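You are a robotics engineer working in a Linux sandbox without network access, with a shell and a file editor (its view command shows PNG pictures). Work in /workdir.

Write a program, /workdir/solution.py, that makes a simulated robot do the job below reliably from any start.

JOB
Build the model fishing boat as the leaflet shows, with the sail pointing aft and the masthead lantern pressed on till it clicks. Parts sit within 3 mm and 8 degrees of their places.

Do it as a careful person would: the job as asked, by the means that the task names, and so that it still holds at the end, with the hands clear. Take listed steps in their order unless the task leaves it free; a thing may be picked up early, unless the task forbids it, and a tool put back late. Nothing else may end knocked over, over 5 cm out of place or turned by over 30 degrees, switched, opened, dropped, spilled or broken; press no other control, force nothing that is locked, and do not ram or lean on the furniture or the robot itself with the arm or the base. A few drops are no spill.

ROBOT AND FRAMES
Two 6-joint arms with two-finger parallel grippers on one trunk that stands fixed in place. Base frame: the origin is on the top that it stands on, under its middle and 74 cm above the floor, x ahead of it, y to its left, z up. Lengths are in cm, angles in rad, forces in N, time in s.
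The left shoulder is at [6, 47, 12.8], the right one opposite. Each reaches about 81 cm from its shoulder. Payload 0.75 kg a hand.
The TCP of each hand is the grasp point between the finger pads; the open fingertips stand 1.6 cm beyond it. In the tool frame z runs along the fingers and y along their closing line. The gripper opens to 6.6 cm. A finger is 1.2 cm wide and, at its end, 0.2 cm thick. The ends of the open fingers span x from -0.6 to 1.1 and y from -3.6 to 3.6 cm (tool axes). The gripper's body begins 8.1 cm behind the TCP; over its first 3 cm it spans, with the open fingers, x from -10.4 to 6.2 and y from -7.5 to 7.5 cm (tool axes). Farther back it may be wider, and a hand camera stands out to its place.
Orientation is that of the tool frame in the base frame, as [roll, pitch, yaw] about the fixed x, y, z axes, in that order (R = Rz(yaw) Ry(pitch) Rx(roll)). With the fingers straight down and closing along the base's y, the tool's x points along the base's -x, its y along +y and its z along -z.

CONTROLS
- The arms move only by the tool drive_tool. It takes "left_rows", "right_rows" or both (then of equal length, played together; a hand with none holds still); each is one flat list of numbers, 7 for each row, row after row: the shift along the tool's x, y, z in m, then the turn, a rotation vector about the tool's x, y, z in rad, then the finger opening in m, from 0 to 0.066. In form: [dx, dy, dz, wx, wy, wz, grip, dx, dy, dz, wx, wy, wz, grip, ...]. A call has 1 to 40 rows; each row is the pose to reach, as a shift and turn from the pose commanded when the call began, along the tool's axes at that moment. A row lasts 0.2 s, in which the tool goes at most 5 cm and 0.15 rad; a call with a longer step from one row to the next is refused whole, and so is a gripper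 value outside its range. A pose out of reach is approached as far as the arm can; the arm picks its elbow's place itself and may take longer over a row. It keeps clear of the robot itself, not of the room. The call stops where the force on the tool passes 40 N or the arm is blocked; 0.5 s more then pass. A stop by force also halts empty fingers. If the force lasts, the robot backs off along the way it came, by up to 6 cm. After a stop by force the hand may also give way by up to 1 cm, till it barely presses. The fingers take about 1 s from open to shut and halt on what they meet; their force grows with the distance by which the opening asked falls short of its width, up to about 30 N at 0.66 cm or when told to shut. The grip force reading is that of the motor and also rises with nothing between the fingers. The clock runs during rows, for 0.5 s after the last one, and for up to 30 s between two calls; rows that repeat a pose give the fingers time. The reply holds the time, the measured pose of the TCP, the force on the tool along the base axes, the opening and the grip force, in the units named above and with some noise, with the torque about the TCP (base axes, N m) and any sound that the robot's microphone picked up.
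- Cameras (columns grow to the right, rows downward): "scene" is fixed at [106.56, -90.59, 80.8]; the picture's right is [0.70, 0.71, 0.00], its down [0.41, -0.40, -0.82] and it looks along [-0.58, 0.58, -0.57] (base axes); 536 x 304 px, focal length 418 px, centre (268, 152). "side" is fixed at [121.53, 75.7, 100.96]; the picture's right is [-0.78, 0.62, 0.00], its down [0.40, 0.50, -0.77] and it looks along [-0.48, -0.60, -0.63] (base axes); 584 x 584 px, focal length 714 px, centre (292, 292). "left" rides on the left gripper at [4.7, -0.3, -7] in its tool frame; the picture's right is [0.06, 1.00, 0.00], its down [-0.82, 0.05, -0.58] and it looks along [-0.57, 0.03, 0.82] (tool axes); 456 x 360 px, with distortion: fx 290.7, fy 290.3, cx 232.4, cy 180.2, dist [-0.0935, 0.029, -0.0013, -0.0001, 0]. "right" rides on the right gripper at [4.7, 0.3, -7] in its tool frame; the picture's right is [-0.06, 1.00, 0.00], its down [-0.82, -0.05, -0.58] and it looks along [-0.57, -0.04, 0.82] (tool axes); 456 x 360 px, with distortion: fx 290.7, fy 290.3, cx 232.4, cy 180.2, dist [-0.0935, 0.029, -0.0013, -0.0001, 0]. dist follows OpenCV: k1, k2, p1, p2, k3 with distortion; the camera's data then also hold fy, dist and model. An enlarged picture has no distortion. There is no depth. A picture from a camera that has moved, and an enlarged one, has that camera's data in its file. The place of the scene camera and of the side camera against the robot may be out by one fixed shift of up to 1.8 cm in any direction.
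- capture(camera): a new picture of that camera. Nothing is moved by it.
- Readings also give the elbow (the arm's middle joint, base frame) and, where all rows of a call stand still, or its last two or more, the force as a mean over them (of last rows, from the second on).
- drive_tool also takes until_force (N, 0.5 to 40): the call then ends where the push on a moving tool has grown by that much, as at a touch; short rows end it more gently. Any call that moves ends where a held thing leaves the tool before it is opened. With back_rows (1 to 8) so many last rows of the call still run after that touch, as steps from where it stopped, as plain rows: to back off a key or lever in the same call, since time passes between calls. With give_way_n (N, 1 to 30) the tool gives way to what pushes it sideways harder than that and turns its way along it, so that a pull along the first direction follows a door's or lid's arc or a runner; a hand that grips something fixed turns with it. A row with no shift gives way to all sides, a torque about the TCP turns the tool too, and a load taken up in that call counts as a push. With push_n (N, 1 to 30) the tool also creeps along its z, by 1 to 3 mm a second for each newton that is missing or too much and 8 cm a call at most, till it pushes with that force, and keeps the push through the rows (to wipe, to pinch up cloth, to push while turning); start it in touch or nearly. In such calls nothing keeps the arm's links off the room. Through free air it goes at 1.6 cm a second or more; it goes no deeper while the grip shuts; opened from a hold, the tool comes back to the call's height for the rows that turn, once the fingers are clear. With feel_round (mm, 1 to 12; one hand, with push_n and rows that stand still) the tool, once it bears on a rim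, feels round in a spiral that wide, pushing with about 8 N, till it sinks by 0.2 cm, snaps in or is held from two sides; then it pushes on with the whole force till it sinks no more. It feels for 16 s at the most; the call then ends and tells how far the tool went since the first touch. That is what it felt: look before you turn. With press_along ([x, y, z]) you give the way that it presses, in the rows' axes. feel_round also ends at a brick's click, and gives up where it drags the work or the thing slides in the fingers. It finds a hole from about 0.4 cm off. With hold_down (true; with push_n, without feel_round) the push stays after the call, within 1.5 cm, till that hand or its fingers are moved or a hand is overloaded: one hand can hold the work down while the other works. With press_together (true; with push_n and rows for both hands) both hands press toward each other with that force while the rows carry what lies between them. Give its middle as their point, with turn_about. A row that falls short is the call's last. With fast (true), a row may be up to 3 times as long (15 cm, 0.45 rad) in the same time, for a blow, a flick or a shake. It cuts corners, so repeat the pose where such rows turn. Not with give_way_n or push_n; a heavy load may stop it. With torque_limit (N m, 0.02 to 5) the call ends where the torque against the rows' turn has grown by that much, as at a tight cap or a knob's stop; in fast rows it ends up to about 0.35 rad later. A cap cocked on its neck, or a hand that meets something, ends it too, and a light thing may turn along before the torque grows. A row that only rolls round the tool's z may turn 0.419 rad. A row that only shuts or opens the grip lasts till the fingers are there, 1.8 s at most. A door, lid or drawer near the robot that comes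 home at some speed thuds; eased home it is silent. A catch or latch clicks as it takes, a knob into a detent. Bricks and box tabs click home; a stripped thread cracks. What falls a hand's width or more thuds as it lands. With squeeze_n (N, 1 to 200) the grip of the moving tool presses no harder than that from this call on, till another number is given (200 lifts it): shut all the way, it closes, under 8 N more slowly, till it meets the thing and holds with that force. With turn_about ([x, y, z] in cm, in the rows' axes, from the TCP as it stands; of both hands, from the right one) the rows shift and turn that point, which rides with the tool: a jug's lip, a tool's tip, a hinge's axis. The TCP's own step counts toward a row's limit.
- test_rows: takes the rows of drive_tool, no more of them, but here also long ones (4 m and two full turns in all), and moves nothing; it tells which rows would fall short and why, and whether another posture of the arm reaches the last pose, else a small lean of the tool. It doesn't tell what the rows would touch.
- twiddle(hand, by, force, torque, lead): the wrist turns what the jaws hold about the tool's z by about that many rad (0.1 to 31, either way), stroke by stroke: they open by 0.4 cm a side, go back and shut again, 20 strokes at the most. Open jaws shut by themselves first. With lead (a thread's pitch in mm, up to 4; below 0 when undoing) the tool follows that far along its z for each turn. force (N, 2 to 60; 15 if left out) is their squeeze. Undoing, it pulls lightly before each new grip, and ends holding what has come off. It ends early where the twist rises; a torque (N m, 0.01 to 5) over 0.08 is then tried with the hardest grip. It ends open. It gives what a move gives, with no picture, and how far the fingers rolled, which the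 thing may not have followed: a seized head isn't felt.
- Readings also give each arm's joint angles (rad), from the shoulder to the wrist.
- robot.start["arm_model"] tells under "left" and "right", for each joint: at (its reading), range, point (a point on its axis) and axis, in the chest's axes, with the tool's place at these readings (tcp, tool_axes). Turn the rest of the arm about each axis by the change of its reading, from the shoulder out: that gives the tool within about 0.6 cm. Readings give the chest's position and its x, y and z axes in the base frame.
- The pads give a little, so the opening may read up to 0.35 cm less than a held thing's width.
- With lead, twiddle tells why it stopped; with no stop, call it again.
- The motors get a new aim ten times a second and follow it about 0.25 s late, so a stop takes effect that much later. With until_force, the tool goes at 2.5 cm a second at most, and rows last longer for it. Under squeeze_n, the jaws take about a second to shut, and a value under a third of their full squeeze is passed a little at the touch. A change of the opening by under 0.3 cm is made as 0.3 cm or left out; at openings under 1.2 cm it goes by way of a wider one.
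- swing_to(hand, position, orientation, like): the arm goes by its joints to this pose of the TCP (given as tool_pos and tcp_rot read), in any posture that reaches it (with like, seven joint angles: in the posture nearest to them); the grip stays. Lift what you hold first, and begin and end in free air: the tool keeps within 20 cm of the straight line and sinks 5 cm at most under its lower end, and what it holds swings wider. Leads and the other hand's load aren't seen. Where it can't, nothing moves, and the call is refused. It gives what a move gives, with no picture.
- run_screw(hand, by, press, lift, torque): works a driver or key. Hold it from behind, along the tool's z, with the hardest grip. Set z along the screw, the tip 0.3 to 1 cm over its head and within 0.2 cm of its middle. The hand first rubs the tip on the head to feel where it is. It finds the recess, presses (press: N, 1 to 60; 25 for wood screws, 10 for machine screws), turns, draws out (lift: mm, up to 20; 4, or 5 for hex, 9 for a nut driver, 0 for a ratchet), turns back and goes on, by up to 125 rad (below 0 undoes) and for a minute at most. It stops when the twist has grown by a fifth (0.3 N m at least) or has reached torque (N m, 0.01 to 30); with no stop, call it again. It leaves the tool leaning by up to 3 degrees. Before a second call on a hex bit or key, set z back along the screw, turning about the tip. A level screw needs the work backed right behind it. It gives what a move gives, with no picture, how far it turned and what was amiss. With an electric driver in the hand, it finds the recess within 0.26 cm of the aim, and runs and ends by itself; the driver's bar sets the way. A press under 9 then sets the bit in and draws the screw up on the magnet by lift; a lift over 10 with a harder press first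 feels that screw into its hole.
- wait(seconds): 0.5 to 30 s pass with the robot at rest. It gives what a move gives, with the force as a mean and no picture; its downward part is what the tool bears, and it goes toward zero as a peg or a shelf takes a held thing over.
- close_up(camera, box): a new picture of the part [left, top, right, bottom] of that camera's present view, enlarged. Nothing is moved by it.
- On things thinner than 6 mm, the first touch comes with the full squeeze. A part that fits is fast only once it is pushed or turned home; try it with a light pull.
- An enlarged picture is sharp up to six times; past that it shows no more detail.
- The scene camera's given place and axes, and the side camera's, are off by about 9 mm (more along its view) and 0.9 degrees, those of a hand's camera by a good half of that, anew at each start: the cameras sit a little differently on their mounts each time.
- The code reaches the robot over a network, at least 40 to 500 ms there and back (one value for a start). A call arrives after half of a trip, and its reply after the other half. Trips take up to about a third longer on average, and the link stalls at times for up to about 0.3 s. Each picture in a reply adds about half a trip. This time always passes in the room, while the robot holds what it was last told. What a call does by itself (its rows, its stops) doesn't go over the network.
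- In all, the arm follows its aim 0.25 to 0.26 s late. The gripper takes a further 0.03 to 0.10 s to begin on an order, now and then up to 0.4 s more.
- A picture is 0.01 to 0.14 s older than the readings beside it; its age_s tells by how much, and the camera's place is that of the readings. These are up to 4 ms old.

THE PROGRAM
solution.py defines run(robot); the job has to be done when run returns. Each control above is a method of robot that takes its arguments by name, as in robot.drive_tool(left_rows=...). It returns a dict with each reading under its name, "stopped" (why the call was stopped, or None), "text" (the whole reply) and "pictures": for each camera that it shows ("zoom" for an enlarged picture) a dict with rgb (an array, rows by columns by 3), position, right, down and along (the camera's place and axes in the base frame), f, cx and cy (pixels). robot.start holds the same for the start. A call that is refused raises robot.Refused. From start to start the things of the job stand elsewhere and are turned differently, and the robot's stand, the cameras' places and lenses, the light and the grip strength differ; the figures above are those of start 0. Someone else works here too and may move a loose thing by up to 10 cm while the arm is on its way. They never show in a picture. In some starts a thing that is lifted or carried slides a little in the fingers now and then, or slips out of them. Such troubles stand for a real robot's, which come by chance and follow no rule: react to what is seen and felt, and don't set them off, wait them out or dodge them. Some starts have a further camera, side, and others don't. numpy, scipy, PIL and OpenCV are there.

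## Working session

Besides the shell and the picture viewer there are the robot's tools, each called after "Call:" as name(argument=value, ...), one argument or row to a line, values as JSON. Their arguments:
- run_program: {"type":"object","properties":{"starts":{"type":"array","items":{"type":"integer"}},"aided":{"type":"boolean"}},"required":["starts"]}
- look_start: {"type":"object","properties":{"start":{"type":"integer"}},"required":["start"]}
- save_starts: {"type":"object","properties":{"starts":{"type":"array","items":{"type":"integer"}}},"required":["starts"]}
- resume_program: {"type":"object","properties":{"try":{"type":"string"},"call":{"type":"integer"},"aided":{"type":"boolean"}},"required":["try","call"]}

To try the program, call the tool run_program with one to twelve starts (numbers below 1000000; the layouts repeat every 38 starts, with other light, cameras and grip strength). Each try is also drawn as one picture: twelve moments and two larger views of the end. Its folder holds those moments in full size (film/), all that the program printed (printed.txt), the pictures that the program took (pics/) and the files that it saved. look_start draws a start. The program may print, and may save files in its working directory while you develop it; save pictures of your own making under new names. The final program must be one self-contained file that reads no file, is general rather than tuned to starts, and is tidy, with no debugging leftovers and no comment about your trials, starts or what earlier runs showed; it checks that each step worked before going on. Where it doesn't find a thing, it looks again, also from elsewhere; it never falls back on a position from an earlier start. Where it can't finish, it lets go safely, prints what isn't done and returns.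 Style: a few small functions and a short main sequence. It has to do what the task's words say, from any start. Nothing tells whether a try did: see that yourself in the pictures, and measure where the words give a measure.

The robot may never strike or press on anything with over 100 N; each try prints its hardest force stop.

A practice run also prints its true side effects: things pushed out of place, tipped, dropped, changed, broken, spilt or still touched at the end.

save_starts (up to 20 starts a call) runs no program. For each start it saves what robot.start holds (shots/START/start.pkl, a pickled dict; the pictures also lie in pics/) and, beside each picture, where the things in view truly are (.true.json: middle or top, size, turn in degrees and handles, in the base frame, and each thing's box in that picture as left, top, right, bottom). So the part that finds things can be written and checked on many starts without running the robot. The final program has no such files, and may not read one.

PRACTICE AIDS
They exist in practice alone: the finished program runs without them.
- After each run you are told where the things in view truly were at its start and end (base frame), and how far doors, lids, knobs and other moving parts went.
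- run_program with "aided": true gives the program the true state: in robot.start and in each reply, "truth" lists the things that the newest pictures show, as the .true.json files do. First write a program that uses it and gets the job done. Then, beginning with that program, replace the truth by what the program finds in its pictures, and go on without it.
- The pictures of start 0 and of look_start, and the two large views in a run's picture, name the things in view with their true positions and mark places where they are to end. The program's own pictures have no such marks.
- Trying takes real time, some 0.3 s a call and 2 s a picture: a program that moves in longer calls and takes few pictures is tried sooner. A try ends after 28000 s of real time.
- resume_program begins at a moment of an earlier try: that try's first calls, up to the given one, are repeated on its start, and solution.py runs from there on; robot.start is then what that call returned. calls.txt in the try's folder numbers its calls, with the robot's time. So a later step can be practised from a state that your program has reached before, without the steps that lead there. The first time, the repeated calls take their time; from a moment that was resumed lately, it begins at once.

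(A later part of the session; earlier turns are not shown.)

```bash
cd /workdir && cat src/g_plan.py src/h_look.py
```

```text
# ---------------------------------------------------------------- choosing grasps and ways

HOPELESS = 14
HATCH = at(2.4)
PITCHES = (20, 12, 28, 4, 35, 41, 47, 55, 65, 78, 90, 105, 120, 135, -10, -30, -45, -60, -90, -135)


@functools.cache
def hand_points(opening):
    """Points all over the gripper and its camera."""
    points = [(5.2 + x, y, z - 7.8) for x, y, z in itertools.product((-1.2, 0, 1.2), repeat=3)]
    for corners in hand_shape(opening).solids:
        gap = 1.0 if corners[:, 2].max() > 0 else 1.8
        counts = [int(norm(corners[k] - corners[0]) / gap) + 2 for k in (1, 3, 4)]
        for level in np.linspace(corners[:4], corners[4:], counts[2]):
            points += [p for a, b in np.linspace(level[[0, 1]], level[[3, 2]], counts[1]) for p in np.linspace(a, b, counts[0])]
    return np.array(points)


def room(clouds, obstacles, enough):
    """For each cloud of points, how far it stays from the obstacles, counted up to enough."""
    gaps = np.full(len(clouds), float(enough))
    low, high = clouds.min((0, 1)), clouds.max((0, 1))
    for body in obstacles:
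        middle, within = body.middle, body.shape.radius + enough
        if norm(middle - middle.clip(low, high)) < within:
            cloud, point = np.nonzero(norm(clouds - middle, axis=2) < within)
            np.minimum.at(gaps, cloud, body.shape.distance(apply(inv(body.pose), clouds[cloud, point]), enough))
    return gaps


def clearance(arm, joints, opening, obstacles, load=None, enough=2.5, sparse=1):
    """For each joint position, how far the arm and its load stay from the obstacles, counted up to enough."""
    points = hand_points(round(opening, 1))[::sparse]
    if load:
        points = np.vstack([points, apply(arm.held, load.shape.samples)])
    return np.minimum(room(carried(arm.hand_at(joints), points), obstacles, enough),
                      room(arm.limbs(joints), obstacles, enough + LIMB_RADIUS) - LIMB_RADIUS)


def strain(joints):
    """How awkward these joint positions are; infinite outside the joints' range."""
    inside = ((joints > JOINT_RANGE[0]) & (joints < JOINT_RANGE[1])).all(-1)
    cost = 9 * (0.85 - joints[..., 2]).clip(0) ** 2 + 0.5 * joints[..., 3] ** 2 + 0.1 * joints[..., 5] ** 2
    return np.where(inside, cost, np.inf)


def slant(pitch):
    """How awkward it is to work with the fingers at this pitch."""
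    return ((pitch - 15) / 25) ** 2


def easiest(arm, hands, rise, opening, obstacles, limit=HOPELESS):
    """Of these hand poses, the one that the arm comes down on best from rise cm above: its cost, and it or None."""
    hands = np.array(hands)
    joints = arm.joints_for(np.array([at(z=z) for z in np.linspace(0, rise, 2 + int(rise / 2))]) @ hands[:, None])
    costs, best = strain(joints).max(1) + slant(np.degrees(np.arccos(-hands[:, 2, 2].clip(-1, 1)))) / 2, (limit, None)
    for k in np.argsort(costs):
        if costs[k] >= best[0]:
            break
        gap = clearance(arm, joints[k], opening, obstacles, enough=1.5).min()
        if gap > 0.15 and costs[k] + 2 * (1.5 - gap) ** 2 < best[0]:
            best = costs[k] + 2 * (1.5 - gap) ** 2, hands[k]
    return best


def travel(bench, arm, hand, margin=2.0, lift=0):
    """Takes the hand up by lift or more, and on to this pose by the lowest way that keeps clear of everything."""
    start, goal = arm.joints, arm.joints_for(hand)
    obstacles = bench.bodies(arm.hand, arm.load)
    opening = arm.opening if arm.load else max(arm.opening, arm.grip)
    ends = clearance(arm, np.array([start, goal]), opening, obstacles, arm.load, margin)
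    ways = []
    for rises in sorted(np.maximum(list(itertools.product((0, 3, 7, 12, 18, 25), repeat=2)), (lift, 0)), key=sum):
        up, down = (arm.joints_for(np.array([at(z=z) @ end for z in (rise / 3, 2 * rise / 3, rise)])).clip(*JOINT_RANGE)
                    for rise, end in zip(rises, (arm.hand.pose, hand)))
        way = [*up, *down[::-1], goal]
        joints = arm.glide(way, 4.0)
        places = arm.hand_at(joints)[:, :3, 3]
        needed = np.minimum(ends[0] + 0.25 * norm(places - arm.hand.place, axis=1), ends[1] + 0.25 * norm(places - hand[:3, 3], axis=1))
        ways.append(((needed.clip(None, margin) - clearance(arm, joints, opening, obstacles, arm.load, margin)).max(), way))
        if ways[-1][0] < 0.3:
            break
    shortfall, way = min(ways, key=lambda entry: entry[0])
    if shortfall > 0.7 * margin:
        raise Trouble(f"there is no clear way for the {arm.side} arm")
    arm.remainder = np.eye(4) if norm(hand[:3, 3] - arm.hand.place) > 8 else arm.remainder
    arm.follow(arm.glide(way, 3.5))


def make_way(bench, arm=None):
    """Sends all arms home but this one."""
    for other in bench.arms:
        if other is not arm and norm(other.hand.place - other.home[:3, 3]) > 8:
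            travel(bench, other, other.home)


def jaw_width(width):
    return min(width + 2.2, OPEN)


def plan(bench, arm, part, goal, rise):
    """The best grasp for this arm to take a part to a goal: the hand's pose, the same on the part, the width; or None."""
    obstacles, best, cost = bench.bodies(*(other.hand for other in bench.arms), part), None, HOPELESS
    sides = [(yaw, width) for k, width in enumerate(part.widths) for yaw in range(90 * k, part.period or 1, 180)]
    if part.name == "sail":
        sides = [(yaw, part.widths[0]) for yaw in range(0, 360, 15)]
    for pitch, height, (yaw, width) in itertools.product(PITCHES, part.heights, sides):
        grasp = pointing((0, 0, height), yaw, pitch) @ at(z=0.3 * np.sin(np.radians(pitch)) ** 4)
        tight = 1.5 * (width > OPEN - 1)
        putting, put = easiest(arm, [goal @ turn @ grasp for turn in part.alike], rise, jaw_width(width), obstacles, cost - tight)
        if put is not None:
            taking, take = easiest(arm, [part.pose @ turn @ grasp for turn in part.alike], 4, jaw_width(width), obstacles, cost - tight - putting)
            if take is not None:
                best, cost = (take, inv(goal) @ put, width), tight + putting + taking
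    note("  plan", arm.side, cost)
    return best


def free_spots(bench, part):
    """Places on the table and the trays with room for a part all round."""
    grid = np.stack(np.meshgrid(np.arange(20.0, 66), np.arange(-62.0, 63), 0.0), -1)[:, :, 0]
    grid[..., 2] = bench.heights(grid.reshape(-1, 3), part).reshape(grid.shape[:2])
    reach = int(part.shape.radius + 2.5)
    flat = cv2.morphologyEx(grid[..., 2].copy(), cv2.MORPH_GRADIENT, np.ones((2 * reach + 1,) * 2), borderValue=9) < 0.2
    return grid[flat & (grid[..., 2] < 1)]


def stopovers(bench, arm, part):
    """Poses in which an arm can set a part down to grip it anew, the most useful first."""
    spots = free_spots(bench, part)
    ranges = norm((spots - arm.shoulder[:3, 3])[:, :2], axis=1)
    steady = [rest for rest in rests(part)[part.name in bench.holders:] if tilt_of(rest) < 100]
    for swing, rest, out in sorted(itertools.product((0, 180, 90, 270), steady, (36, 46)), key=lambda way: tilt_of(way[1]) > 45):
        for spot in spots[np.argsort(abs(ranges - out) + 0.05 * abs(spots[:, 1] - 0.7 * arm.shoulder[1, 3]))[:1]]:
            yield at(*spot, arm.heading(spot) + swing) @ rest


def awkwardness(bench, part, hulls):
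    """For each hull pose, a quick estimate of how hard the part's arm finds it to reach the part's seat."""
    arm, pitches = bench.nearest_arms(part.place)[0], np.arange(10, 55, 7)
    seat = part.seat if part.carrier == "hull" else bench.carrier(part).seat @ part.seat
    places = carried(hulls @ seat, np.array([(0, 0, part.heights[0])]))[:, 0]
    facing = spin("z", np.arctan2(*(places - arm.shoulder[:3, 3]).T[1::-1]))
    facing[:, :3, 3] = places
    joints = np.vstack([arm.joints_for(facing @ pointing((0, 0, 0), 0, pitch)) for pitch in pitches])
    costs = strain(joints) + (LIMB_RADIUS + 2 - room(arm.limbs(joints), [bench.leaflet], LIMB_RADIUS + 2)) ** 2
    return (costs.reshape(len(pitches), -1).T + slant(pitches)).min(1)


def crowding(bench, hulls):
    """For each hull pose, a cost for coming near other things."""
    stand, _, sides = bench.hull.shape.solids[:3]
    rim = np.vstack([*np.linspace(stand[:4], np.roll(stand[:4], 1, 0), 4, endpoint=False), sides[20:]])
    others = [body for body in bench.things() if bench.hull not in body.chain()]
    return np.concatenate([(2.5 - room(carried(some, rim), others, 2.5)) ** 2 for some in np.array_split(hulls, 60)])


def berth_costs(bench, hulls):
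    """For each hull pose, how hard it makes the remaining work. The bow has to point to the tray with its parts."""
    waiting = [part for part in bench.parts.values() if part.local is not None and not part.parent]
    bow = np.sign(sum(part.seat[0, 3] * part.place[1] for part in bench.things() if part.name in ("funnel", "capstan", "foremast")))
    yaws, costs = np.degrees(np.arctan2(bow * hulls[:, 1, 0], hulls[:, 0, 0])), np.full(len(hulls), np.inf)
    across = (abs(yaws - 84) < 21) & (abs(hulls[:, 1, 3]) < 9)
    costs[across] = sum(awkwardness(bench, part, hulls[across]) ** 2 for part in waiting) + 0.1 * (abs(yaws[across] - 82) - 12).clip(0)
    return costs


def hull_grips(bench):
    """The ways to grip the hatch frame that the parts on the hull leave room for: arm, grasp and width."""
    boat = [body for body in bench.things() if bench.hull in body.chain()]
    for heading, pitch in itertools.product((0, 90, 180, 270), (12, 20, 28, 35, 42, 50, 58)):
        grasp, width = HATCH @ pointing((0, 0, DECK_Z + 0.15 + pitch / 150), heading, pitch), 3.45 if heading % 180 else 4.45
        if room(apply(bench.hull.pose @ grasp, hand_points(jaw_width(width)))[None], boat, 1) > 0.05:
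            yield from ((arm, grasp, width) for arm in bench.arms)


def drag_costs(bench, arm, hands):
    """How awkward it is for the arm to drag the hull with the hand at each of these poses."""
    joints = arm.joints_for(hands)
    costs = strain(joints)
    tall = [body for body in bench.things() if bench.hull not in body.chain() and body.shape.top > DECK_Z]
    gaps, reached = np.zeros(len(hands)), costs < 3
    if reached.any():
        gaps[reached] = clearance(arm, joints[reached], OPEN, tall, sparse=7)
    return np.where(gaps > 0.7, costs + costs ** 2 + 0.3 * (2.5 - gaps) ** 2, np.inf)


def hull_move(bench):
    """The next drag of the hull on the cheapest way to a good berth: route, arm, grasp and width; None if it stands well.

    The cost that remains is worked out for each grip on a grid of the hull's places and headings."""
    (x, y), yaw = apply(bench.hull.pose @ HATCH, (0, 0, 0))[:2], yaw_of(bench.hull.pose)
    grid = np.stack(np.meshgrid(x % 2 + np.arange(28, 72, 2), y % 2 + np.arange(-30, 30, 2), yaw + np.arange(-180, 180, 10), indexing="ij"), -1)
    hulls = np.array([at(x, y, 0, yaw) for x, y, yaw in grid.reshape(-1, 3)]) @ inv(HATCH)
    cell = np.unravel_index(norm(grid - (x, y, yaw), axis=-1).argmin(), grid.shape[:3])
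    crowd = crowding(bench, hulls).reshape(grid.shape[:3])
    free, grips = crowd < max(3, crowd[cell] + 0.01), list(hull_grips(bench))
    berths, tolls = np.full(crowd.shape, np.inf), np.full((len(grips), *crowd.shape), np.inf)
    berths[free] = berth_costs(bench, hulls[free.ravel()]) + 4 * crowd[free]
    for toll, (arm, grasp, width) in zip(tolls, grips):
        toll[free] = 0.02 * (width - 3 + slant(180 - tilt_of(grasp)) + 2 * drag_costs(bench, arm, hulls[free.ravel()] @ grasp) + crowd[free])
    holding, resting = tolls + berths, berths
    for _ in range(40):
        holding = tolls + np.minimum(resting, minimum_filter(holding, (1, 3, 3, 3), mode="nearest"))
        resting = np.minimum(berths, 0.8 + (holding + 3 * tolls).min(0, initial=np.inf))
    note("berth", berths[cell], resting[cell], berths.min())
    if resting[cell] == berths[cell]:
        return None
    k, way = (holding + 3 * tolls)[:, *cell].argmin(), [grid[cell]]
    while holding[k][cell] < tolls[k][cell] + resting[cell]:
        near = itertools.product(*(range(max(i - 1, 0), min(i + 2, n)) for i, n in zip(cell, crowd.shape)))
        cell = min(near, key=lambda other: holding[k][other])
        way.append(grid[cell])
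    way = [way[0], *np.add(way[1:], way[:-1]) / 2, way[-1]]
    return np.array([at(x, y, 0, yaw) for x, y, yaw in way]) @ inv(HATCH), *grips[k]


# ---------------------------------------------------------------- looking with the hand cameras

def look_over(bench, arm, place, swing=0, pitch=20):
    """Takes a hand camera to where it looks down on a place. False if the arm cannot get there."""
    heading, back = arm.heading(place) + swing, (22 - place[2]) * np.tan(np.radians(pitch + 20))
    stations = [pointing(apply(at(*place[:2], 0, heading), (-back - more, 0, 22)), heading, pitch) for more in (0, 3, 6, 9, 12, 15, -5, -10, -15)]
    joints = arm.joints_for(np.array(stations))
    usable = (strain(joints) < 2) & (clearance(arm, joints, OPEN, bench.bodies(arm.hand), enough=5) > 4)
    if usable.any():
        make_way(bench, arm)
        arm.grip = OPEN
        travel(bench, arm, stations[usable.argmax()], margin=4)
    return usable.any()


def find_mount(arm, view):
    """Finds how a hand camera sits, from the fingers in its view. False if they are not made out."""
    given, fits = arm.camera.local, []
    for depth in np.linspace(-1.5, 1.5, 5):
        arm.camera.local = given @ at(z=depth)
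        search(view, [arm.hand], [arm.hand], {arm.camera: loose(0.6, 0.002)}, 60)
        fits.append((Fit([view], [arm.hand], [arm.hand], {arm.camera: loose(0.6, 0.006)}, 0.4, [given]).support(), arm.camera.local))
    support, arm.camera.local = best_of(fits + [(0.72, given)])
    note("fingers", support, (arm.camera.local - given)[:3, 3])
    return arm.camera.local is not given


def calibrate(bench, arm):
    """Finds where the hand truly is in a few postures."""
    tray = bench.trays[bench.arms.index(arm)]
    for body, swing, pitch in ((tray, 0, 5), (tray, 50, 20), (tray, -50, 20), (bench.hull, 15, 25), (tray, 25, 30), (tray, -25, 10)):
        if len(arm.sightings) >= 4 or not look_over(bench, arm, body.middle, swing, pitch):
            continue
        view = bench.view(arm.camera)
        if arm.sightings or find_mount(arm, view):
            expected, slack = arm.hand.pose, {arm.hand: loose(1.0, 0.06)}
            search(view, bench.things(), bench.bodies(), slack, 50, np.arange(-6, 7, 2))
            fit = Fit([view], bench.things(), bench.bodies(), slack, 0.6, [expected])
            note("cal", fit.support(), difference(arm.hand.pose, expected))
            if fit.support() > 0.6:
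                arm.learn(fit.covariance[arm.hand])
            else:
                arm.hand.local = expected
    if len(arm.sightings) < 2:
        raise Trouble(f"the {arm.side} hand's camera does not make out the table")


def survey(bench):
    """Finds everything on the table and calibrates both arms."""
    for arm in bench.arms:
        arm.swing_home()
    for body in bench.things():
        body.local = None
    find_parts(bench, find_furnishings(bench))
    for arm in bench.arms:
        calibrate(bench, arm)


def look(bench, arm, thing, slack, spread=0.25, fixed=True):
    """Measures the hand, a thing and its neighbours in new pictures."""
    views = [bench.view(arm.camera)] + (bench.close_ups(thing.middle, thing.shape.radius + 2) if fixed else [])
    near = [body for body in bench.things(bench.leaflet) if norm(body.middle - thing.middle) < body.shape.radius + 10]
    slacks = {body: resting(bench, body, 0.05 if body is bench.hull else 0.02) for body in near if body is not thing}
    slacks |= {view.camera: loose(0.02, 0) for view in views[1:]}
    slacks |= {arm.hand: loose(0.2, 0.005), arm.pinch if thing is arm.load else thing: slack}
    before = {body: body.local for body in slacks}
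    fit = Fit(views, bench.things(bench.leaflet) + [arm.hand], bench.bodies(), slacks, spread)
    note("  look", thing.name, fit.support(thing), fit.support(bench.hull), fit.support(), "hand", *[x for b in list(slacks)[-2:] for x in (difference(b.local, before[b]) * UNITS, "thing")][:3])
    missing = bench.hull if fit.refutes(bench.hull) else thing if fit.support(thing) < 0.5 else None
    if missing:
        for body in slacks:
            body.local = before[body]
        raise Trouble(f"the {missing.name} is not seen where it should be")
    arm.learn(fit.covariance[arm.hand])


def sightings(bench, part, last):
    """Ever wider searches for a part that was last at this pose; each gives how convincing its find is, and the pose."""
    for guess in [bench.seat(part)] + [last] * (last is not None):
        support, found = match(bench, part, bench.close_ups(apply(guess, part.shape.middle), part.shape.radius + 2), guess)
        yield CONVINCING * support / 0.68, found
    places = [tray.place + (0, 0, TRAY_Z) for tray in bench.trays] + [bench.hull.place + (0, 0, DECK_Z)]
    places += [np.array([x, y, 0.0]) for x in (32, 58) for y in range(-50, 51, 25)]
    places.sort(key=lambda place: last is not None and norm(place - last[:3, 3]))
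    for some in (places[:4], places[4:]):
        areas = [(bench.close_ups(place + (0, 0, 1), 18), place) for place in some]
        yield best_of(seek(bench, part, part.period, *area, rest) for area in areas for rest in rests(part))
    for place in places:
        arm = bench.nearest_arms(place)[0]
        if look_over(bench, arm, place, pitch=10):
            views = [view for view in [bench.view(arm.camera, place, 18)] if view]
            yield best_of(seek(bench, part, part.period, views, place, rest) for rest in rests(part))


def find_part(bench, part):
    """Finds a part again, wherever and however it has come to rest."""
    last, part.parent = None if part.local is None else part.pose, None
    for merit, found in sightings(bench, part, last):
        note(" sighting", part.name, merit, *([] if found is None else [found[:3, 3], tilt_of(found)]))
        part.local = found if merit > CONVINCING else None
        if part.local is not None:
            return part.ride_on(bench.carrier(part) if bench.seated(part) else None)
    raise Trouble(f"the {part.name} is not to be found")
```

```bash
cd /workdir && cat src/i_work.py dev/hook.py dev/sab_drop.py
```

```text
# ---------------------------------------------------------------- handling

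def take_hold(bench, arm, thing, grasp, width):
    """Brings the fingers to a grasp on a resting thing, by sight, and shuts them."""
    slack = resting(bench, thing, 0.2) if tilt_of(thing.pose) < 3 else loose(0.2, 0.05)
    above = apply(thing.pose, thing.shape.corners)[:, 2].max() - apply(thing.pose @ grasp, FINGERTIPS)[2]
    make_way(bench, arm)
    arm.grip = jaw_width(width)
    travel(bench, arm, at(z=max(3, above + 1.2)) @ thing.pose @ grasp)
    look(bench, arm, thing, slack, 0.4)
    arm.move(at(z=0.4) @ thing.pose @ grasp)
    look(bench, arm, thing, slack, fixed=False)
    arm.creep(thing.pose @ grasp, FINGERTIPS, 0.1)
    arm.set_grip(0)
    note(" grip", arm.opening, width, arm.reply[arm.side + "_grasp_force"])
    if not -0.65 < arm.opening - width < 0.2:
        raise Trouble(f"the fingers did not get the {thing.name}")
    arm.load, arm.pinch.local = thing, pose(FINGERTIPS)
    thing.ride_on(arm.pinch)
    look(bench, arm, thing, loose(0.1, 0.03), fixed=False)


def let_go(arm, carrier=None):
    """Relaxes the arm and opens the fingers."""
    arm.follow([arm.joints] * 2, push=0)
    if arm.load:
        arm.load.ride_on(carrier)
    arm.load = None
    arm.set_grip(jaw_width(arm.opening))


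def rise(arm, height):
    arm.move(at(z=height) @ arm.hand.pose, 1.2)


def berth_hull(bench):
    """Slides the hull by its hatch frame towards where both arms reach the seats of their parts."""
    make_way(bench)
    move = hull_move(bench)
    bench.hull_moves_left = bench.hull_moves_left - 1 if move else 0
    if move:
        route, arm, grasp, width = move
        note("hull", arm.side, width, 180 - tilt_of(grasp), route[-1][:2, 3], yaw_of(route[-1]))
        take_hold(bench, arm, bench.hull, grasp, width)
        arm.follow(arm.glide(arm.joints_for(route @ grasp), 1.1), push=-2)
        let_go(arm)
        travel(bench, arm, arm.home, lift=7)
        find_hull(bench)


def goals(bench, arm, part):
    """Where a part may go next, with the height to come down from: its seat, or else a stopover."""
    yield bench.seat(part), part.travel + 2
    yield from ((stopover, 2) for stopover in stopovers(bench, arm, part))


def pick(bench, part):
    """Picks a part up with a grasp that also suits the place where it goes."""
    for arm in bench.nearest_arms(part.place):
        for take, grasp, width in filter(None, (plan(bench, arm, part, *goal) for goal in goals(bench, arm, part))):
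            note("PICK", part.name, arm.side, 180 - tilt_of(grasp), 180 - tilt_of(take), width)
            part.local, part.parent = take @ inv(grasp), None
            on_boat = norm(bench.offset(part)[:2, 3]) < 1
            take_hold(bench, arm, part, grasp, width)
            return rise(arm, 3.5 + part.travel * on_boat)
    raise Trouble(f"the {part.name} is out of reach")


def reaches(bench, arm, goal, height):
    """Whether the arm can lower its load to a goal. Of the load's alike turns the easiest then counts as its own."""
    hands = [goal @ turn @ inv(arm.held) for turn in arm.load.alike]
    hand = easiest(arm, hands, height, jaw_width(arm.opening), bench.bodies(arm.hand, arm.load))[1]
    if hand is not None:
        arm.load.local = inv(hand @ arm.pinch.local) @ goal
    return hand is not None


def set_down(bench, arm):
    """Puts the load down in a free place."""
    goal = next((goal for goal in stopovers(bench, arm, arm.load) if reaches(bench, arm, at(z=0.2) @ goal, 2)), None)
    if goal is None:
        raise Trouble(f"there is nowhere to put the {arm.load.name} down")
    note("SET DOWN", goal[:3, 3], tilt_of(goal))
    travel(bench, arm, at(z=2) @ goal @ inv(arm.held))
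    arm.move(goal @ inv(arm.held), 0.5, push=1)
    let_go(arm)
    rise(arm, 4)


def over_seat(bench, arm, height):
    """The hand pose that holds the load this high over its seat."""
    return bench.seat(arm.load) @ at(z=height) @ inv(arm.held)


def watch(bench, arm, shift=0.05, turn=0.02):
    """Measures the load against its seat, and returns how high over it it is."""
    look(bench, arm, arm.load, loose(shift, turn), max(0.2, 2 * shift))
    note("  offset", difference(bench.offset(arm.load), np.eye(4)) * UNITS)
    return bench.offset(arm.load)[2, 3]


def dab(bench, arm, part):
    """Dabs the part down until it sinks onto its seat, correcting the aim by what each miss shows."""
    def gap(height):
        return difference(bench.seat(part) @ at(z=part.travel + height), part.pose)

    foot, up = arm.held[:3, 3], np.eye(6)[2]
    arm.shift(gap(0.35) * (0.8, 0.8, 1, 0.8, 0.8, 0.8), foot, 5)
    note("  gap", gap(0) * UNITS)
    stroke = gap(-0.55) * (0.5, 0.5, 1, 0.5, 0.5, 0.5)
    for _ in range(5):
        note(" enter")
        arm.shift(stroke, foot, 8)
        if watch(bench, arm) < part.travel - 0.2:
            return True
        arm.shift(gap(0) * (0.65, 0.65, 0, 0, 0, 0.5) + 1.5 * up, foot, 4)
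        stroke = gap(-0.85) * up
    return False


def bear_down(bench, arm, part, point):
    """Presses ever harder on a seated part with a point of the hand, keeping the mast upright, until it clicks."""
    upright = apply(bench.seat(bench.carrier(part)) @ part.seat @ inv(part.pose) @ arm.hand.pose, point)
    relaxed, push, height = arm.aim, arm.push, arm.hand.place[2]
    while not arm.clicked and arm.push < 40 and arm.hand.place[2] > height - 0.6:
        gap = upright - apply(arm.hand.pose, point)
        note("press", arm.push, gap, arm.reply[arm.side + "_contact_force"])
        if norm(gap[:2]) > 0.8 or norm(arm.reply[arm.side + "_contact_force"]) > 33:
            break
        arm.shift(np.r_[0.6 * gap[:2], 0, 0, 0, 0], point, 4, push=2)
    arm.drive(np.linspace(arm.aim, relaxed, 8))
    arm.push = push


def place(bench, arm, part):
    """Puts the held part on its seat and lets go."""
    travel(bench, arm, over_seat(bench, arm, part.travel + 2))
    watch(bench, arm, 0.25, 0.06)
    arm.move(over_seat(bench, arm, part.travel + 1))
    watch(bench, arm)
    if not dab(bench, arm, part):
        return rise(arm, 2.5)
    for push in (2, 5, 8):
        note(" down", push)
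        arm.move(over_seat(bench, arm, 0), 0.6, push)
        if watch(bench, arm, 0.1) < 0.18 + 0.1 * part.clicks:
            break
    else:
        raise Trouble(f"the {part.name} does not go down")
    if bench.awaits_click(part):
        bear_down(bench, arm, part, FINGERTIPS)
    let_go(arm, bench.carrier(part))
    rise(arm, 3)
    look(bench, arm, part, loose(0.1, 0.03))
    note("DONE", part.name, difference(bench.offset(part), np.eye(4))[:5] * UNITS[:5])


def press_home(bench, part):
    """Presses with shut fingers on top of a seated part that has not clicked yet."""
    edge = FINGERTIPS + (0.3, 0, 0)
    touches = [pointing((0, 0, part.shape.top), yaw, pitch) @ pose(FINGERTIPS - edge) for yaw in range(0, 360, 12) for pitch in (10, 20, 30)]
    _, hand, arm = min(((*easiest(arm, part.pose @ touches, 3, 0, bench.things(part)), arm) for arm in bench.arms), key=lambda way: way[0])
    if hand is None:
        raise Trouble(f"the {part.name} is out of reach")
    touch = inv(part.pose) @ hand
    make_way(bench, arm)
    travel(bench, arm, at(z=2.5) @ hand)
    look(bench, arm, part, loose(0.05, 0.02))
    arm.set_grip(0)
    arm.move(at(z=0.8) @ part.pose @ touch)
    arm.creep(at(z=0.4) @ part.pose @ touch, edge, 0.1)
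    arm.shift(difference(part.pose @ touch @ pose(edge), arm.hand.pose @ pose(edge)) * (0.5, 0.5, 1, 0, 0, 0), edge, 6)
    bear_down(bench, arm, part, edge)
    rise(arm, 3)
    arm.set_grip(OPEN)
    look(bench, arm, part, loose(0.1, 0.03))
    note("DONE", "pressed", difference(bench.offset(part), np.eye(4))[:5] * UNITS[:5])


# ---------------------------------------------------------------- the job

def advance(bench, part):
    """Takes the next step towards having a part in its place."""
    arm = next((arm for arm in bench.arms if arm.load is part), None)
    if part.local is None:
        find_part(bench, part)
    elif arm and reaches(bench, arm, bench.seat(part), part.travel + 2):
        place(bench, arm, part)
    elif arm:
        set_down(bench, arm)
    elif bench.seated(part) and bench.awaits_click(part):
        press_home(bench, part)
    elif bench.hull_moves_left:
        berth_hull(bench)
    else:
        pick(bench, part)


def refit_load(bench, arm):
    """Finds how the load sits after it may have slid or turned in the fingers. False if it is not made out."""
    views = [bench.view(arm.camera)] + bench.close_ups(arm.load.middle, arm.load.shape.radius + 3)
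    before, fits = arm.pinch.local, []
    for (x, z), turn in itertools.product(((0, 0), (0, 0.8), (0, -0.8), (0.6, 0.3), (-0.6, 0.3)), (0, 0.15, -0.15, 0.4, -0.4)):
        arm.pinch.local = before @ pose((x, 0, z), (0, turn, 0))
        fits.append((Fit(views, [arm.load], bench.bodies(), {arm.pinch: [0.4, 0.1, 0.4, 0.05, 0.2, 0.05]}, 0.4).support(), arm.pinch.local))
    support, arm.pinch.local = best_of(fits + [(0.58, before)])
    note("refit", support, difference(arm.pinch.local, before) * UNITS)
    return arm.pinch.local is not before


def withdraw(bench, arm):
    """Takes an arm up and home from wherever it is. It keeps a part that it holds."""
    if arm.load in (None, bench.hull) or arm.opening < 0.5:
        let_go(arm)
    if norm(arm.hand.place - arm.home[:3, 3]) > 8:
        travel(bench, arm, arm.home, lift=np.clip(22 - arm.hand.place[2], 4, 14))
    arm.swing_home()


def recover(bench, part):
    """After trouble, draws the arms back and finds out anew where the hull and the part are."""
    for arm in bench.arms:
        withdraw(bench, arm)
    find_hull(bench)
    arm = next((arm for arm in bench.arms if arm.load), None)
    if arm and not refit_load(bench, arm):
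        set_down(bench, arm)
        make_way(bench)
    if not (arm and arm.load):
        find_part(bench, part)


def persist(bench, step, remedy, finished):
    """Takes steps until finished, with a remedy after each one that runs into trouble."""
    troubles, troubled = [], False
    for _ in range(40):
        try:
            if not troubled and finished():
                return
            (remedy if troubled else step)()
            troubled = False
        except (Trouble, bench.robot.Refused, np.linalg.LinAlgError) as trouble:
            note("TROUBLE", trouble)
            print("Trouble:", trouble)
            troubles, troubled = troubles + [str(trouble)], True
            if troubles.count(str(trouble)) > 4:
                break
    raise Trouble(troubles[-1] if troubles else "no try succeeds")


def mount(bench, part):
    checkpoint(bench, part.name)
    persist(bench, lambda: advance(bench, part), lambda: recover(bench, part), lambda: bench.done(part))


def inspect(bench):
    """Measures the whole boat with the arms away. A part that does not show in its place counts as lost."""
    make_way(bench)
    parts = list(bench.parts.values())
    slack = {bench.hull: level(0.3, 0.02)} | {part: loose(0.05, 0.02) for part in parts}
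    views = [view for x in (-8, 7) for view in bench.close_ups(apply(bench.hull.pose, (x, 0, 12)), 11)]
    fit = Fit(views, list(slack), bench.bodies(), slack, 0.25)
    note("inspect", np.array([fit.support(part) for part in parts]), np.array([norm(bench.offset(part)[:3, 3]) for part in parts]))
    for part in filter(fit.refutes, parts):
        part.ride_on(None)


def stand_clear(bench):
    """Puts down whatever is held and takes both arms home."""
    def step():
        for arm in bench.arms:
            if arm.load:
                withdraw(bench, arm)
            if arm.load:
                set_down(bench, arm)
            withdraw(bench, arm)

    persist(bench, step, step, lambda: all(not arm.load and norm(arm.hand.place - arm.home[:3, 3]) < 8 for arm in bench.arms))


def run(robot):
    bench = Bench(robot)
    try:
        restore(bench)
        persist(bench, lambda: survey(bench), lambda: None, lambda: all(len(arm.sightings) > 1 for arm in bench.arms))
        for _ in range(2):
            for part in bench.parts.values():
                mount(bench, part)
            inspect(bench)
    except Trouble as trouble:
        print("Giving up:", trouble)
    stand_clear(bench)
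    left = [part.name for part in bench.parts.values() if not bench.done(part)]
    print("Not done: " + ", ".join(left) if left else "The boat is built.")


# ---- development hook
import os, pickle, time, traceback
cv2.setNumThreads(1)
np.set_printoptions(precision=2, suppress=True, linewidth=200)
UNITS = np.array([1, 1, 1, 57.3, 57.3, 57.3])
_print = print; _T0 = time.time(); _N = [0, 0]; _TRUTH = {}
_LOG = open("notes.txt", "w", buffering=1)
def note(*a):
    _print(f"[{_N[0]} {time.time()-_T0:.0f} {time.process_time():.0f}]", *[round(float(x), 2) if isinstance(x, (float, np.floating)) else "[" + " ".join(f"{v:.2f}".replace("0.", ".", int(abs(v) < .995)) for v in x) + "]" if isinstance(x, (np.ndarray, tuple)) and np.ndim(x) == 1 else x for x in a], file=_LOG)
class _Rec:
    def __init__(s, robot):
        s._r = robot; s.start = robot.start if robot.start.get("time_s", 9) < 1 else _resume()["start"]; s.Refused = robot.Refused; s._f = open("stream.pkl", "wb"); pickle.dump(("start", {}, robot.start), s._f)
    def __getattr__(s, name):
        def call(**kw):
            if os.path.exists("/workdir/tmp/abort") or os.path.exists("abort"): raise KeyboardInterrupt
            r = getattr(s._r, name)(**kw); _N[0] += 1
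            q = dict(r); q["pictures"] = {k: dict(p, rgb=cv2.imencode(".png", p["rgb"])[1]) for k, p in r.get("pictures", {}).items()}
            pickle.dump((name, kw, q), s._f); s._f.flush()
            for t in r.get("truth") or []: _TRUTH[t["name"]] = t
            extra = [l for l in r["text"].splitlines() if l and not l.startswith(("time_s", "left_", "right_", "chest", "stops so far", "left joints allow", "right joints allow"))]
            if extra and not r.get("pictures"): note("TEXT", name, extra)
            return r
        return call
def _draw(view, outs, scale=1.5):
    im = cv2.resize(view.rgb[:, :, ::-1].astype(np.uint8), None, fx=scale, fy=scale, interpolation=cv2.INTER_CUBIC)
    for o in outs:
        if o.view is view:
            for p, s in zip(o.pixels()[0], o.support):
                cv2.circle(im, tuple(np.int32(((p + .5) * scale - .5) * 16)), 10, (0, 255, 0) if s > .4 else (255, 0, 255), -1, cv2.LINE_AA, 4)
    return cv2.resize(im, (int(im.shape[1] * 540 / im.shape[0]), 540), interpolation=cv2.INTER_AREA)
_fit_init = Fit.__init__
def _fit(self, views, *a, **k):
    _fit_init(self, views, *a, **k); _N[1] += 1
    if views: cv2.imwrite(f"fit_{_N[0]:04d}_{_N[1]:03d}.jpg", np.hstack([_draw(v, self.outlines) for v in views[:4]]), [1, 88])
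Fit.__init__ = _fit
def _all(b): return [b.hull, b.leaflet, *b.trays, *b.holders.values(), *b.parts.values(), *b.cameras, *(x for a in b.arms for x in (a.hand, a.camera)), None]
_KEYS = "errors sightings remainder rising trim push grip aim reply".split()
def _resume(): return pickle.load(open("/workdir/tmp/resume_%s.pkl" % os.getcwd().split("start")[-1], "rb"))
def checkpoint(b, name):
    A = _all(b); note("CHECKPOINT", name)
    if os.path.exists("/workdir/tmp/stop") or name == globals().get("_UNTIL"): raise KeyboardInterrupt
    pickle.dump(dict(start=b.robot.start, n=_N[0], moves=b.hull_moves_left, bodies=[(x.local, A.index(x.parent)) for x in A[:-1]], arms=[{k: getattr(a, k) for k in _KEYS} for a in b.arms]), open(f"state_{_N[0]}.pkl", "wb"))
def restore(b):
    if b.robot._r.start.get("time_s", 9) < 1: return False
    S = _resume(); A = _all(b); _N[0] = S["n"]; b.hull_moves_left = S.get("moves", 0)
    for a, d in zip(b.arms, S["arms"]): a.__dict__.update(d); a.read(a.reply)
    for x, (local, k) in zip(A, S["bodies"]): x.local, x.parent = local, A[k]
    return True
_run = run
def run(robot):
    try: _run(_Rec(robot))
    except KeyboardInterrupt: pass
    except Exception: note(traceback.format_exc()); print(traceback.format_exc()[-200:])
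    note("end")
if os.path.exists("/workdir/tmp/sabotage.py"): exec(open("/workdir/tmp/sabotage.py").read())
_S = int(os.getcwd().split("start")[-1]); _dropped = set(); _travel = travel; _mount = mount
_RIGHT = ("cabin", "wheelhouse", "roof", "red lantern", "green lantern", "lifebuoy", "funnel")
def travel(bench, arm, hand, *a, **k):
    if arm.load and arm.load.name not in _dropped | {"hull", "cabin", "wheelhouse", "roof"}:
        _dropped.add(arm.load.name); follow = arm.follow
        def cut(path, push=None):
            del arm.follow
            follow(path[:7]); arm.set_grip(arm.opening + 1.0); arm.set_grip(0); note("SABOTAGE", arm.load.name, arm.load.place)
            raise Trouble("dropped " + arm.load.name)
        arm.follow = cut
    _travel(bench, arm, hand, *a, **k)
def mount(bench, part):
    if (part.name in _RIGHT) != (_S % 2 == 0): return
    try: _mount(bench, part)
    except Trouble as t: note("GAVE UP", part.name, t); stand_clear(bench)
def inspect(bench): raise KeyboardInterrupt
print = lambda *a: None
```

```bash
cd /workdir && cat dev/ld.py dev/sub.py dev/rec.sh dev/fits.py dev/pics.py dev/t9.py dev/t21.py dev/t13.py; ls runs; du -sh runs/*start* | tail -20; df -h /workdir | tail -1
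```

```text
import sys,pickle,json,time,os,glob
os.environ['OMP_NUM_THREADS']=os.environ['OPENBLAS_NUM_THREADS']='1'
sys.path.insert(0,'/workdir/dev')
for f in sorted(glob.glob('/workdir/src/*.py')): exec(compile(open(f).read(),f,'exec'))
cv2.setNumThreads(1)
from sheet import sheet
np.set_printoptions(precision=3,suppress=True,linewidth=200)
NAMES={'model boat hull':'hull','boat leaflet':'leaflet','cabin block':'cabin','wheelhouse block':'wheelhouse','wheelhouse roof':'roof','boat funnel':'funnel','red side lantern':'red lantern','green side lantern':'green lantern','model lifebuoy':'lifebuoy','foremast':'foremast','mizzen sail':'sail','hatch cover':'hatch cover','model capstan':'capstan','lookout barrel':'barrel','masthead lantern':'masthead lantern','teal parts tray':'tray'}
def draw(view,outs,scale=2):
    im=cv2.resize(view.rgb[:,:,::-1].astype(np.uint8),None,fx=scale,fy=scale,interpolation=cv2.INTER_CUBIC)
    for o in outs:
        if o.view is view and len(o.points):
            for p,s in zip(o.pixels()[0],o.support):
                cv2.circle(im,tuple(np.int32(((p+.5)*scale-.5)*16)),12,(0,255,0) if s>.4 else (255,0,255),-1,cv2.LINE_AA,4)
    return im
def stream(path):
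    f=open(path+'/stream.pkl','rb')
    while True:
        try: yield pickle.load(f)
        except Exception: return
def decoded(p): return p if p['rgb'].ndim==3 else dict(p,rgb=cv2.imdecode(p['rgb'],1))
def sub(f,a,b,n=1):
    s=open(f).read(); assert a in s,(f,a); open(f,'w').write(s.replace(a,b,n))
def cut(f,a,b,new):
    s=open(f).read(); i=s.index(a); j=s.index(b,i) if b else len(s); open(f,'w').write(s[:i]+new+s[j:])
#!/bin/bash
# the story of recoveries: rec.sh run
grep -v "creep\|  gap\|enter\|offset\|CHECKP\|  look\| cal \|fingers [0-9]\|seek\|plan .* 14$\| down [0-9]\|hull found\| grip \|press [0-9]\|berth" /workdir/runs/$1/notes.txt | sed -n "/${2:-SABOTAGE}/,\$p" | sed -E 's/^\[([0-9]+) [0-9]+ [0-9]+\] */\1 /' | grep -v "sighting .* 0\.[01][0-9]* \|TROUBLE dropped" | cut -c1-110
import cv2,glob,numpy as np,sys
run=sys.argv[1]
ims=[cv2.imread(sorted(glob.glob(f'/workdir/runs/{run}/fit_{int(n):04d}*'))[-1]) for n in sys.argv[2:]]
rows=[[]]
for i in ims:
    if rows[-1] and sum(j.shape[1] for j in rows[-1])+i.shape[1]>2500: rows.append([])
    rows[-1].append(i)
rows=[np.hstack(r) for r in rows]; w=max(r.shape[1] for r in rows)
im=np.vstack([np.pad(r,((0,0),(0,w-r.shape[1]),(0,0))) for r in rows]); k=min(1,1500/w)
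cv2.imwrite('/workdir/tmp/a.png',cv2.resize(im,None,fx=k,fy=k,interpolation=cv2.INTER_AREA))
from ld import *
run=sys.argv[1]; want=[int(x) for x in sys.argv[2:]]; ims=[]
for n,(name,kw,r) in enumerate(stream('runs/'+run)):
    if n in want:
        for k,p in r.get('pictures',{}).items():
            im=decoded(p)['rgb'][:,:,::-1]; im=cv2.resize(im,(int(im.shape[1]*420/im.shape[0]),420),interpolation=cv2.INTER_CUBIC); im=np.ascontiguousarray(np.pad(im,((0,0),(0,max(0,532-im.shape[1])),(0,0)))[:,:532])
            cv2.putText(im,str(n),(5,20),0,.7,(0,255,255),2); ims.append(im)
    if n>max(want): break
while len(ims)%3 and len(ims)>3: ims.append(ims[0]*0)
cv2.imwrite('tmp/a.png',np.vstack([np.hstack(ims[i:i+3]) for i in range(0,len(ims),3)]))
from ld import *
LAY=pickle.load(open('tmp/lay.pkl','rb'))
class R: pass
def true_bench(s):
    r=R(); r.start=pickle.load(open(f'shots/{s}/start.pkl','rb')); b=Bench(r); T=LAY[s]
    tp=lambda t,z:at(*t['centre'][:2],z,t['yaw'])
    b.hull.local=tp(T['hull'],0); b.leaflet.local=tp(T['boat leaflet'],0) if 'boat leaflet' in T else at(16,0,0,90)
    for t in T.values():
        if NAMES[t['name']] in b.parts: b.parts[NAMES[t['name']]].local=tp(t,.5)
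    b.parts['sail'].local=b.parts['sail'].local@at(2.45)
    for n in b.holders: b.holders[n].local=b.parts[n].local
    b.trays[0].local=b.parts['roof'].local@at(4,.5,-.5); b.trays[1].local=b.parts['hatch cover'].local@at(4.5,0,-.5)
    for a in b.arms: a.hand.local=a.home; a.joints=a.joints_for(a.home)
    return b
if __name__=='__main__':
  for s in (0,1,2,4,5,6,9,10,11,14,15,17,19,20,22,23,28,31,32,33,34,35)[int(sys.argv[1])::2]:
    b=true_bench(s); out=''; t=time.time()
    for p in b.parts.values():
        a=b.arms[int(p.place[1]>0)]; c,take,put,w=plan(b,a,p)
        out+=f' {p.name[:3]} {c:.1f}'+(f'/{180-tilt_of(put):.0f}' if put is not None else '')
        p.parent=b.carrier(p); p.local=p.seat
    print(s,int(yaw_of(b.hull.pose)),out,round(time.time()-t),flush=True)
# replay the first pictures of runs: score/support of right and wrong finds
exec(open('/workdir/dev/ld.py').read())
def note(*a): pass
class Replay:
    Refused=ValueError
    def __init__(s,d): s.S=list(itertools.islice(stream(d),14)); s.start=s.S[0][2]; s.S=[x for x in s.S if x[0] in('capture','close_up')]
    def capture(s,**k): r=s.S.pop(0)[2]; return dict(r,pictures={k:decoded(p) for k,p in r['pictures'].items()})
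    close_up=capture
if __name__=='__main__':
  R={}
  for d in sys.argv[1:]:
    b=Bench(Replay('/workdir/runs/'+d)); tiles=find_furnishings(b); find_parts(b,tiles); print(d,len(b.cameras))
    for p in b.parts.values():
        true=p.local; row=[]
        for body,z in ((b.trays[0],.5),(b.trays[1],.5),(b.hull,6.2),(b.hull,0)):
            s,p.local=b.locate(p,tiles[body],[at(*body.place[:2],z,y) for y in turns(p.period)],14,.3 if p.period else .2)
            f=Fit(tiles[body],[p],b.bodies(),{p:[.5,.5,.1,.05,.05,.2]},.3)
            row.append((norm(p.place-true[:3,3])>1,s,f.support()))
        p.local=true; R.setdefault(p.name,[]).extend(row)
  for k,v in R.items():
    v=np.array(v); g,w=v[v[:,0]==0,1:],v[v[:,0]==1,1:]
    print(f'{k:17s}',len(g),'right min',g.min(0).round(2),'wrong max',w.max(0).round(2),'prod',g.prod(1).min().round(2),w.prod(1).max().round(2))
from t9 import *
import ld
L=[]
ld.note=lambda *a:L.append(a)
def berthing(b):
    out=''
    for k in range(5):
        m=hull_move(b)
        if not m: out+=' c%.1f/%.1f'%(L[-1][1],L[-1][3]); break
        r,a,gr,w=m
        out+=f' {a.side[0]} p{180-tilt_of(gr):.0f} w{w:.0f} n{len(r)}'; b.hull.local=r[-1]
    return out
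if __name__=='__main__':
  np.set_printoptions(precision=1)
  for s in (range(38)[int(sys.argv[1])::2] if len(sys.argv)==2 else map(int,sys.argv[2:])):
    b=true_bench(s); t=time.time()
    out=f'{b.hull.place[:2]} {yaw_of(b.hull.pose):.0f}'+berthing(b)
    t=time.time()-t; out+=f' {b.hull.place[:2]} {yaw_of(b.hull.pose):.0f}'; t2=time.time()
    for p in b.parts.values():
        a=b.nearest_arms(p.place)[0]; r=plan(b,a,p,b.seat(p),p.travel+2)
        out+=f' {L[-1][-1]:.1f}'+(f'/{180-tilt_of(r[1]):.0f}' if r else 'X')
        p.parent=b.carrier(p); p.local=p.seat
    print(s,out,round(t,1),round(time.time()-t2),flush=True)
003_start0
004_start18
005_start0
006_start0
006_start13
006_start7
007_start0
007_start1
007_start2
007_start3
008_start0
008_start11
009_start11
009_start12
010_start12
011_start12
012_start12
013_start12
014_start0
014_start12
014_start2
014_start5
015_start12
016_start0
016_start13
016_start2
016_start22
016_start5
016_start7
017_start13
018_start19
018_start2
018_start7
019_start2
020_start2
021_start19
023_start0
023_start115
023_start123
023_start131
023_start147
023_start5
024_start10
024_start21
024_start3
024_start4
56M	runs/016_start22
17M	runs/016_start5
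38M	runs/016_start7
21M	runs/017_start13
52M	runs/018_start19
56M	runs/018_start2
61M	runs/018_start7
35M	runs/019_start2
13M	runs/020_start2
38M	runs/021_start19
63M	runs/023_start0
64M	runs/023_start115
67M	runs/023_start123
65M	runs/023_start131
67M	runs/023_start147
62M	runs/023_start5
105M	runs/024_start10
82M	runs/024_start21
49M	runs/024_start3
91M	runs/024_start4
/dev/vda        252G  3.2G   78G   4% /
```

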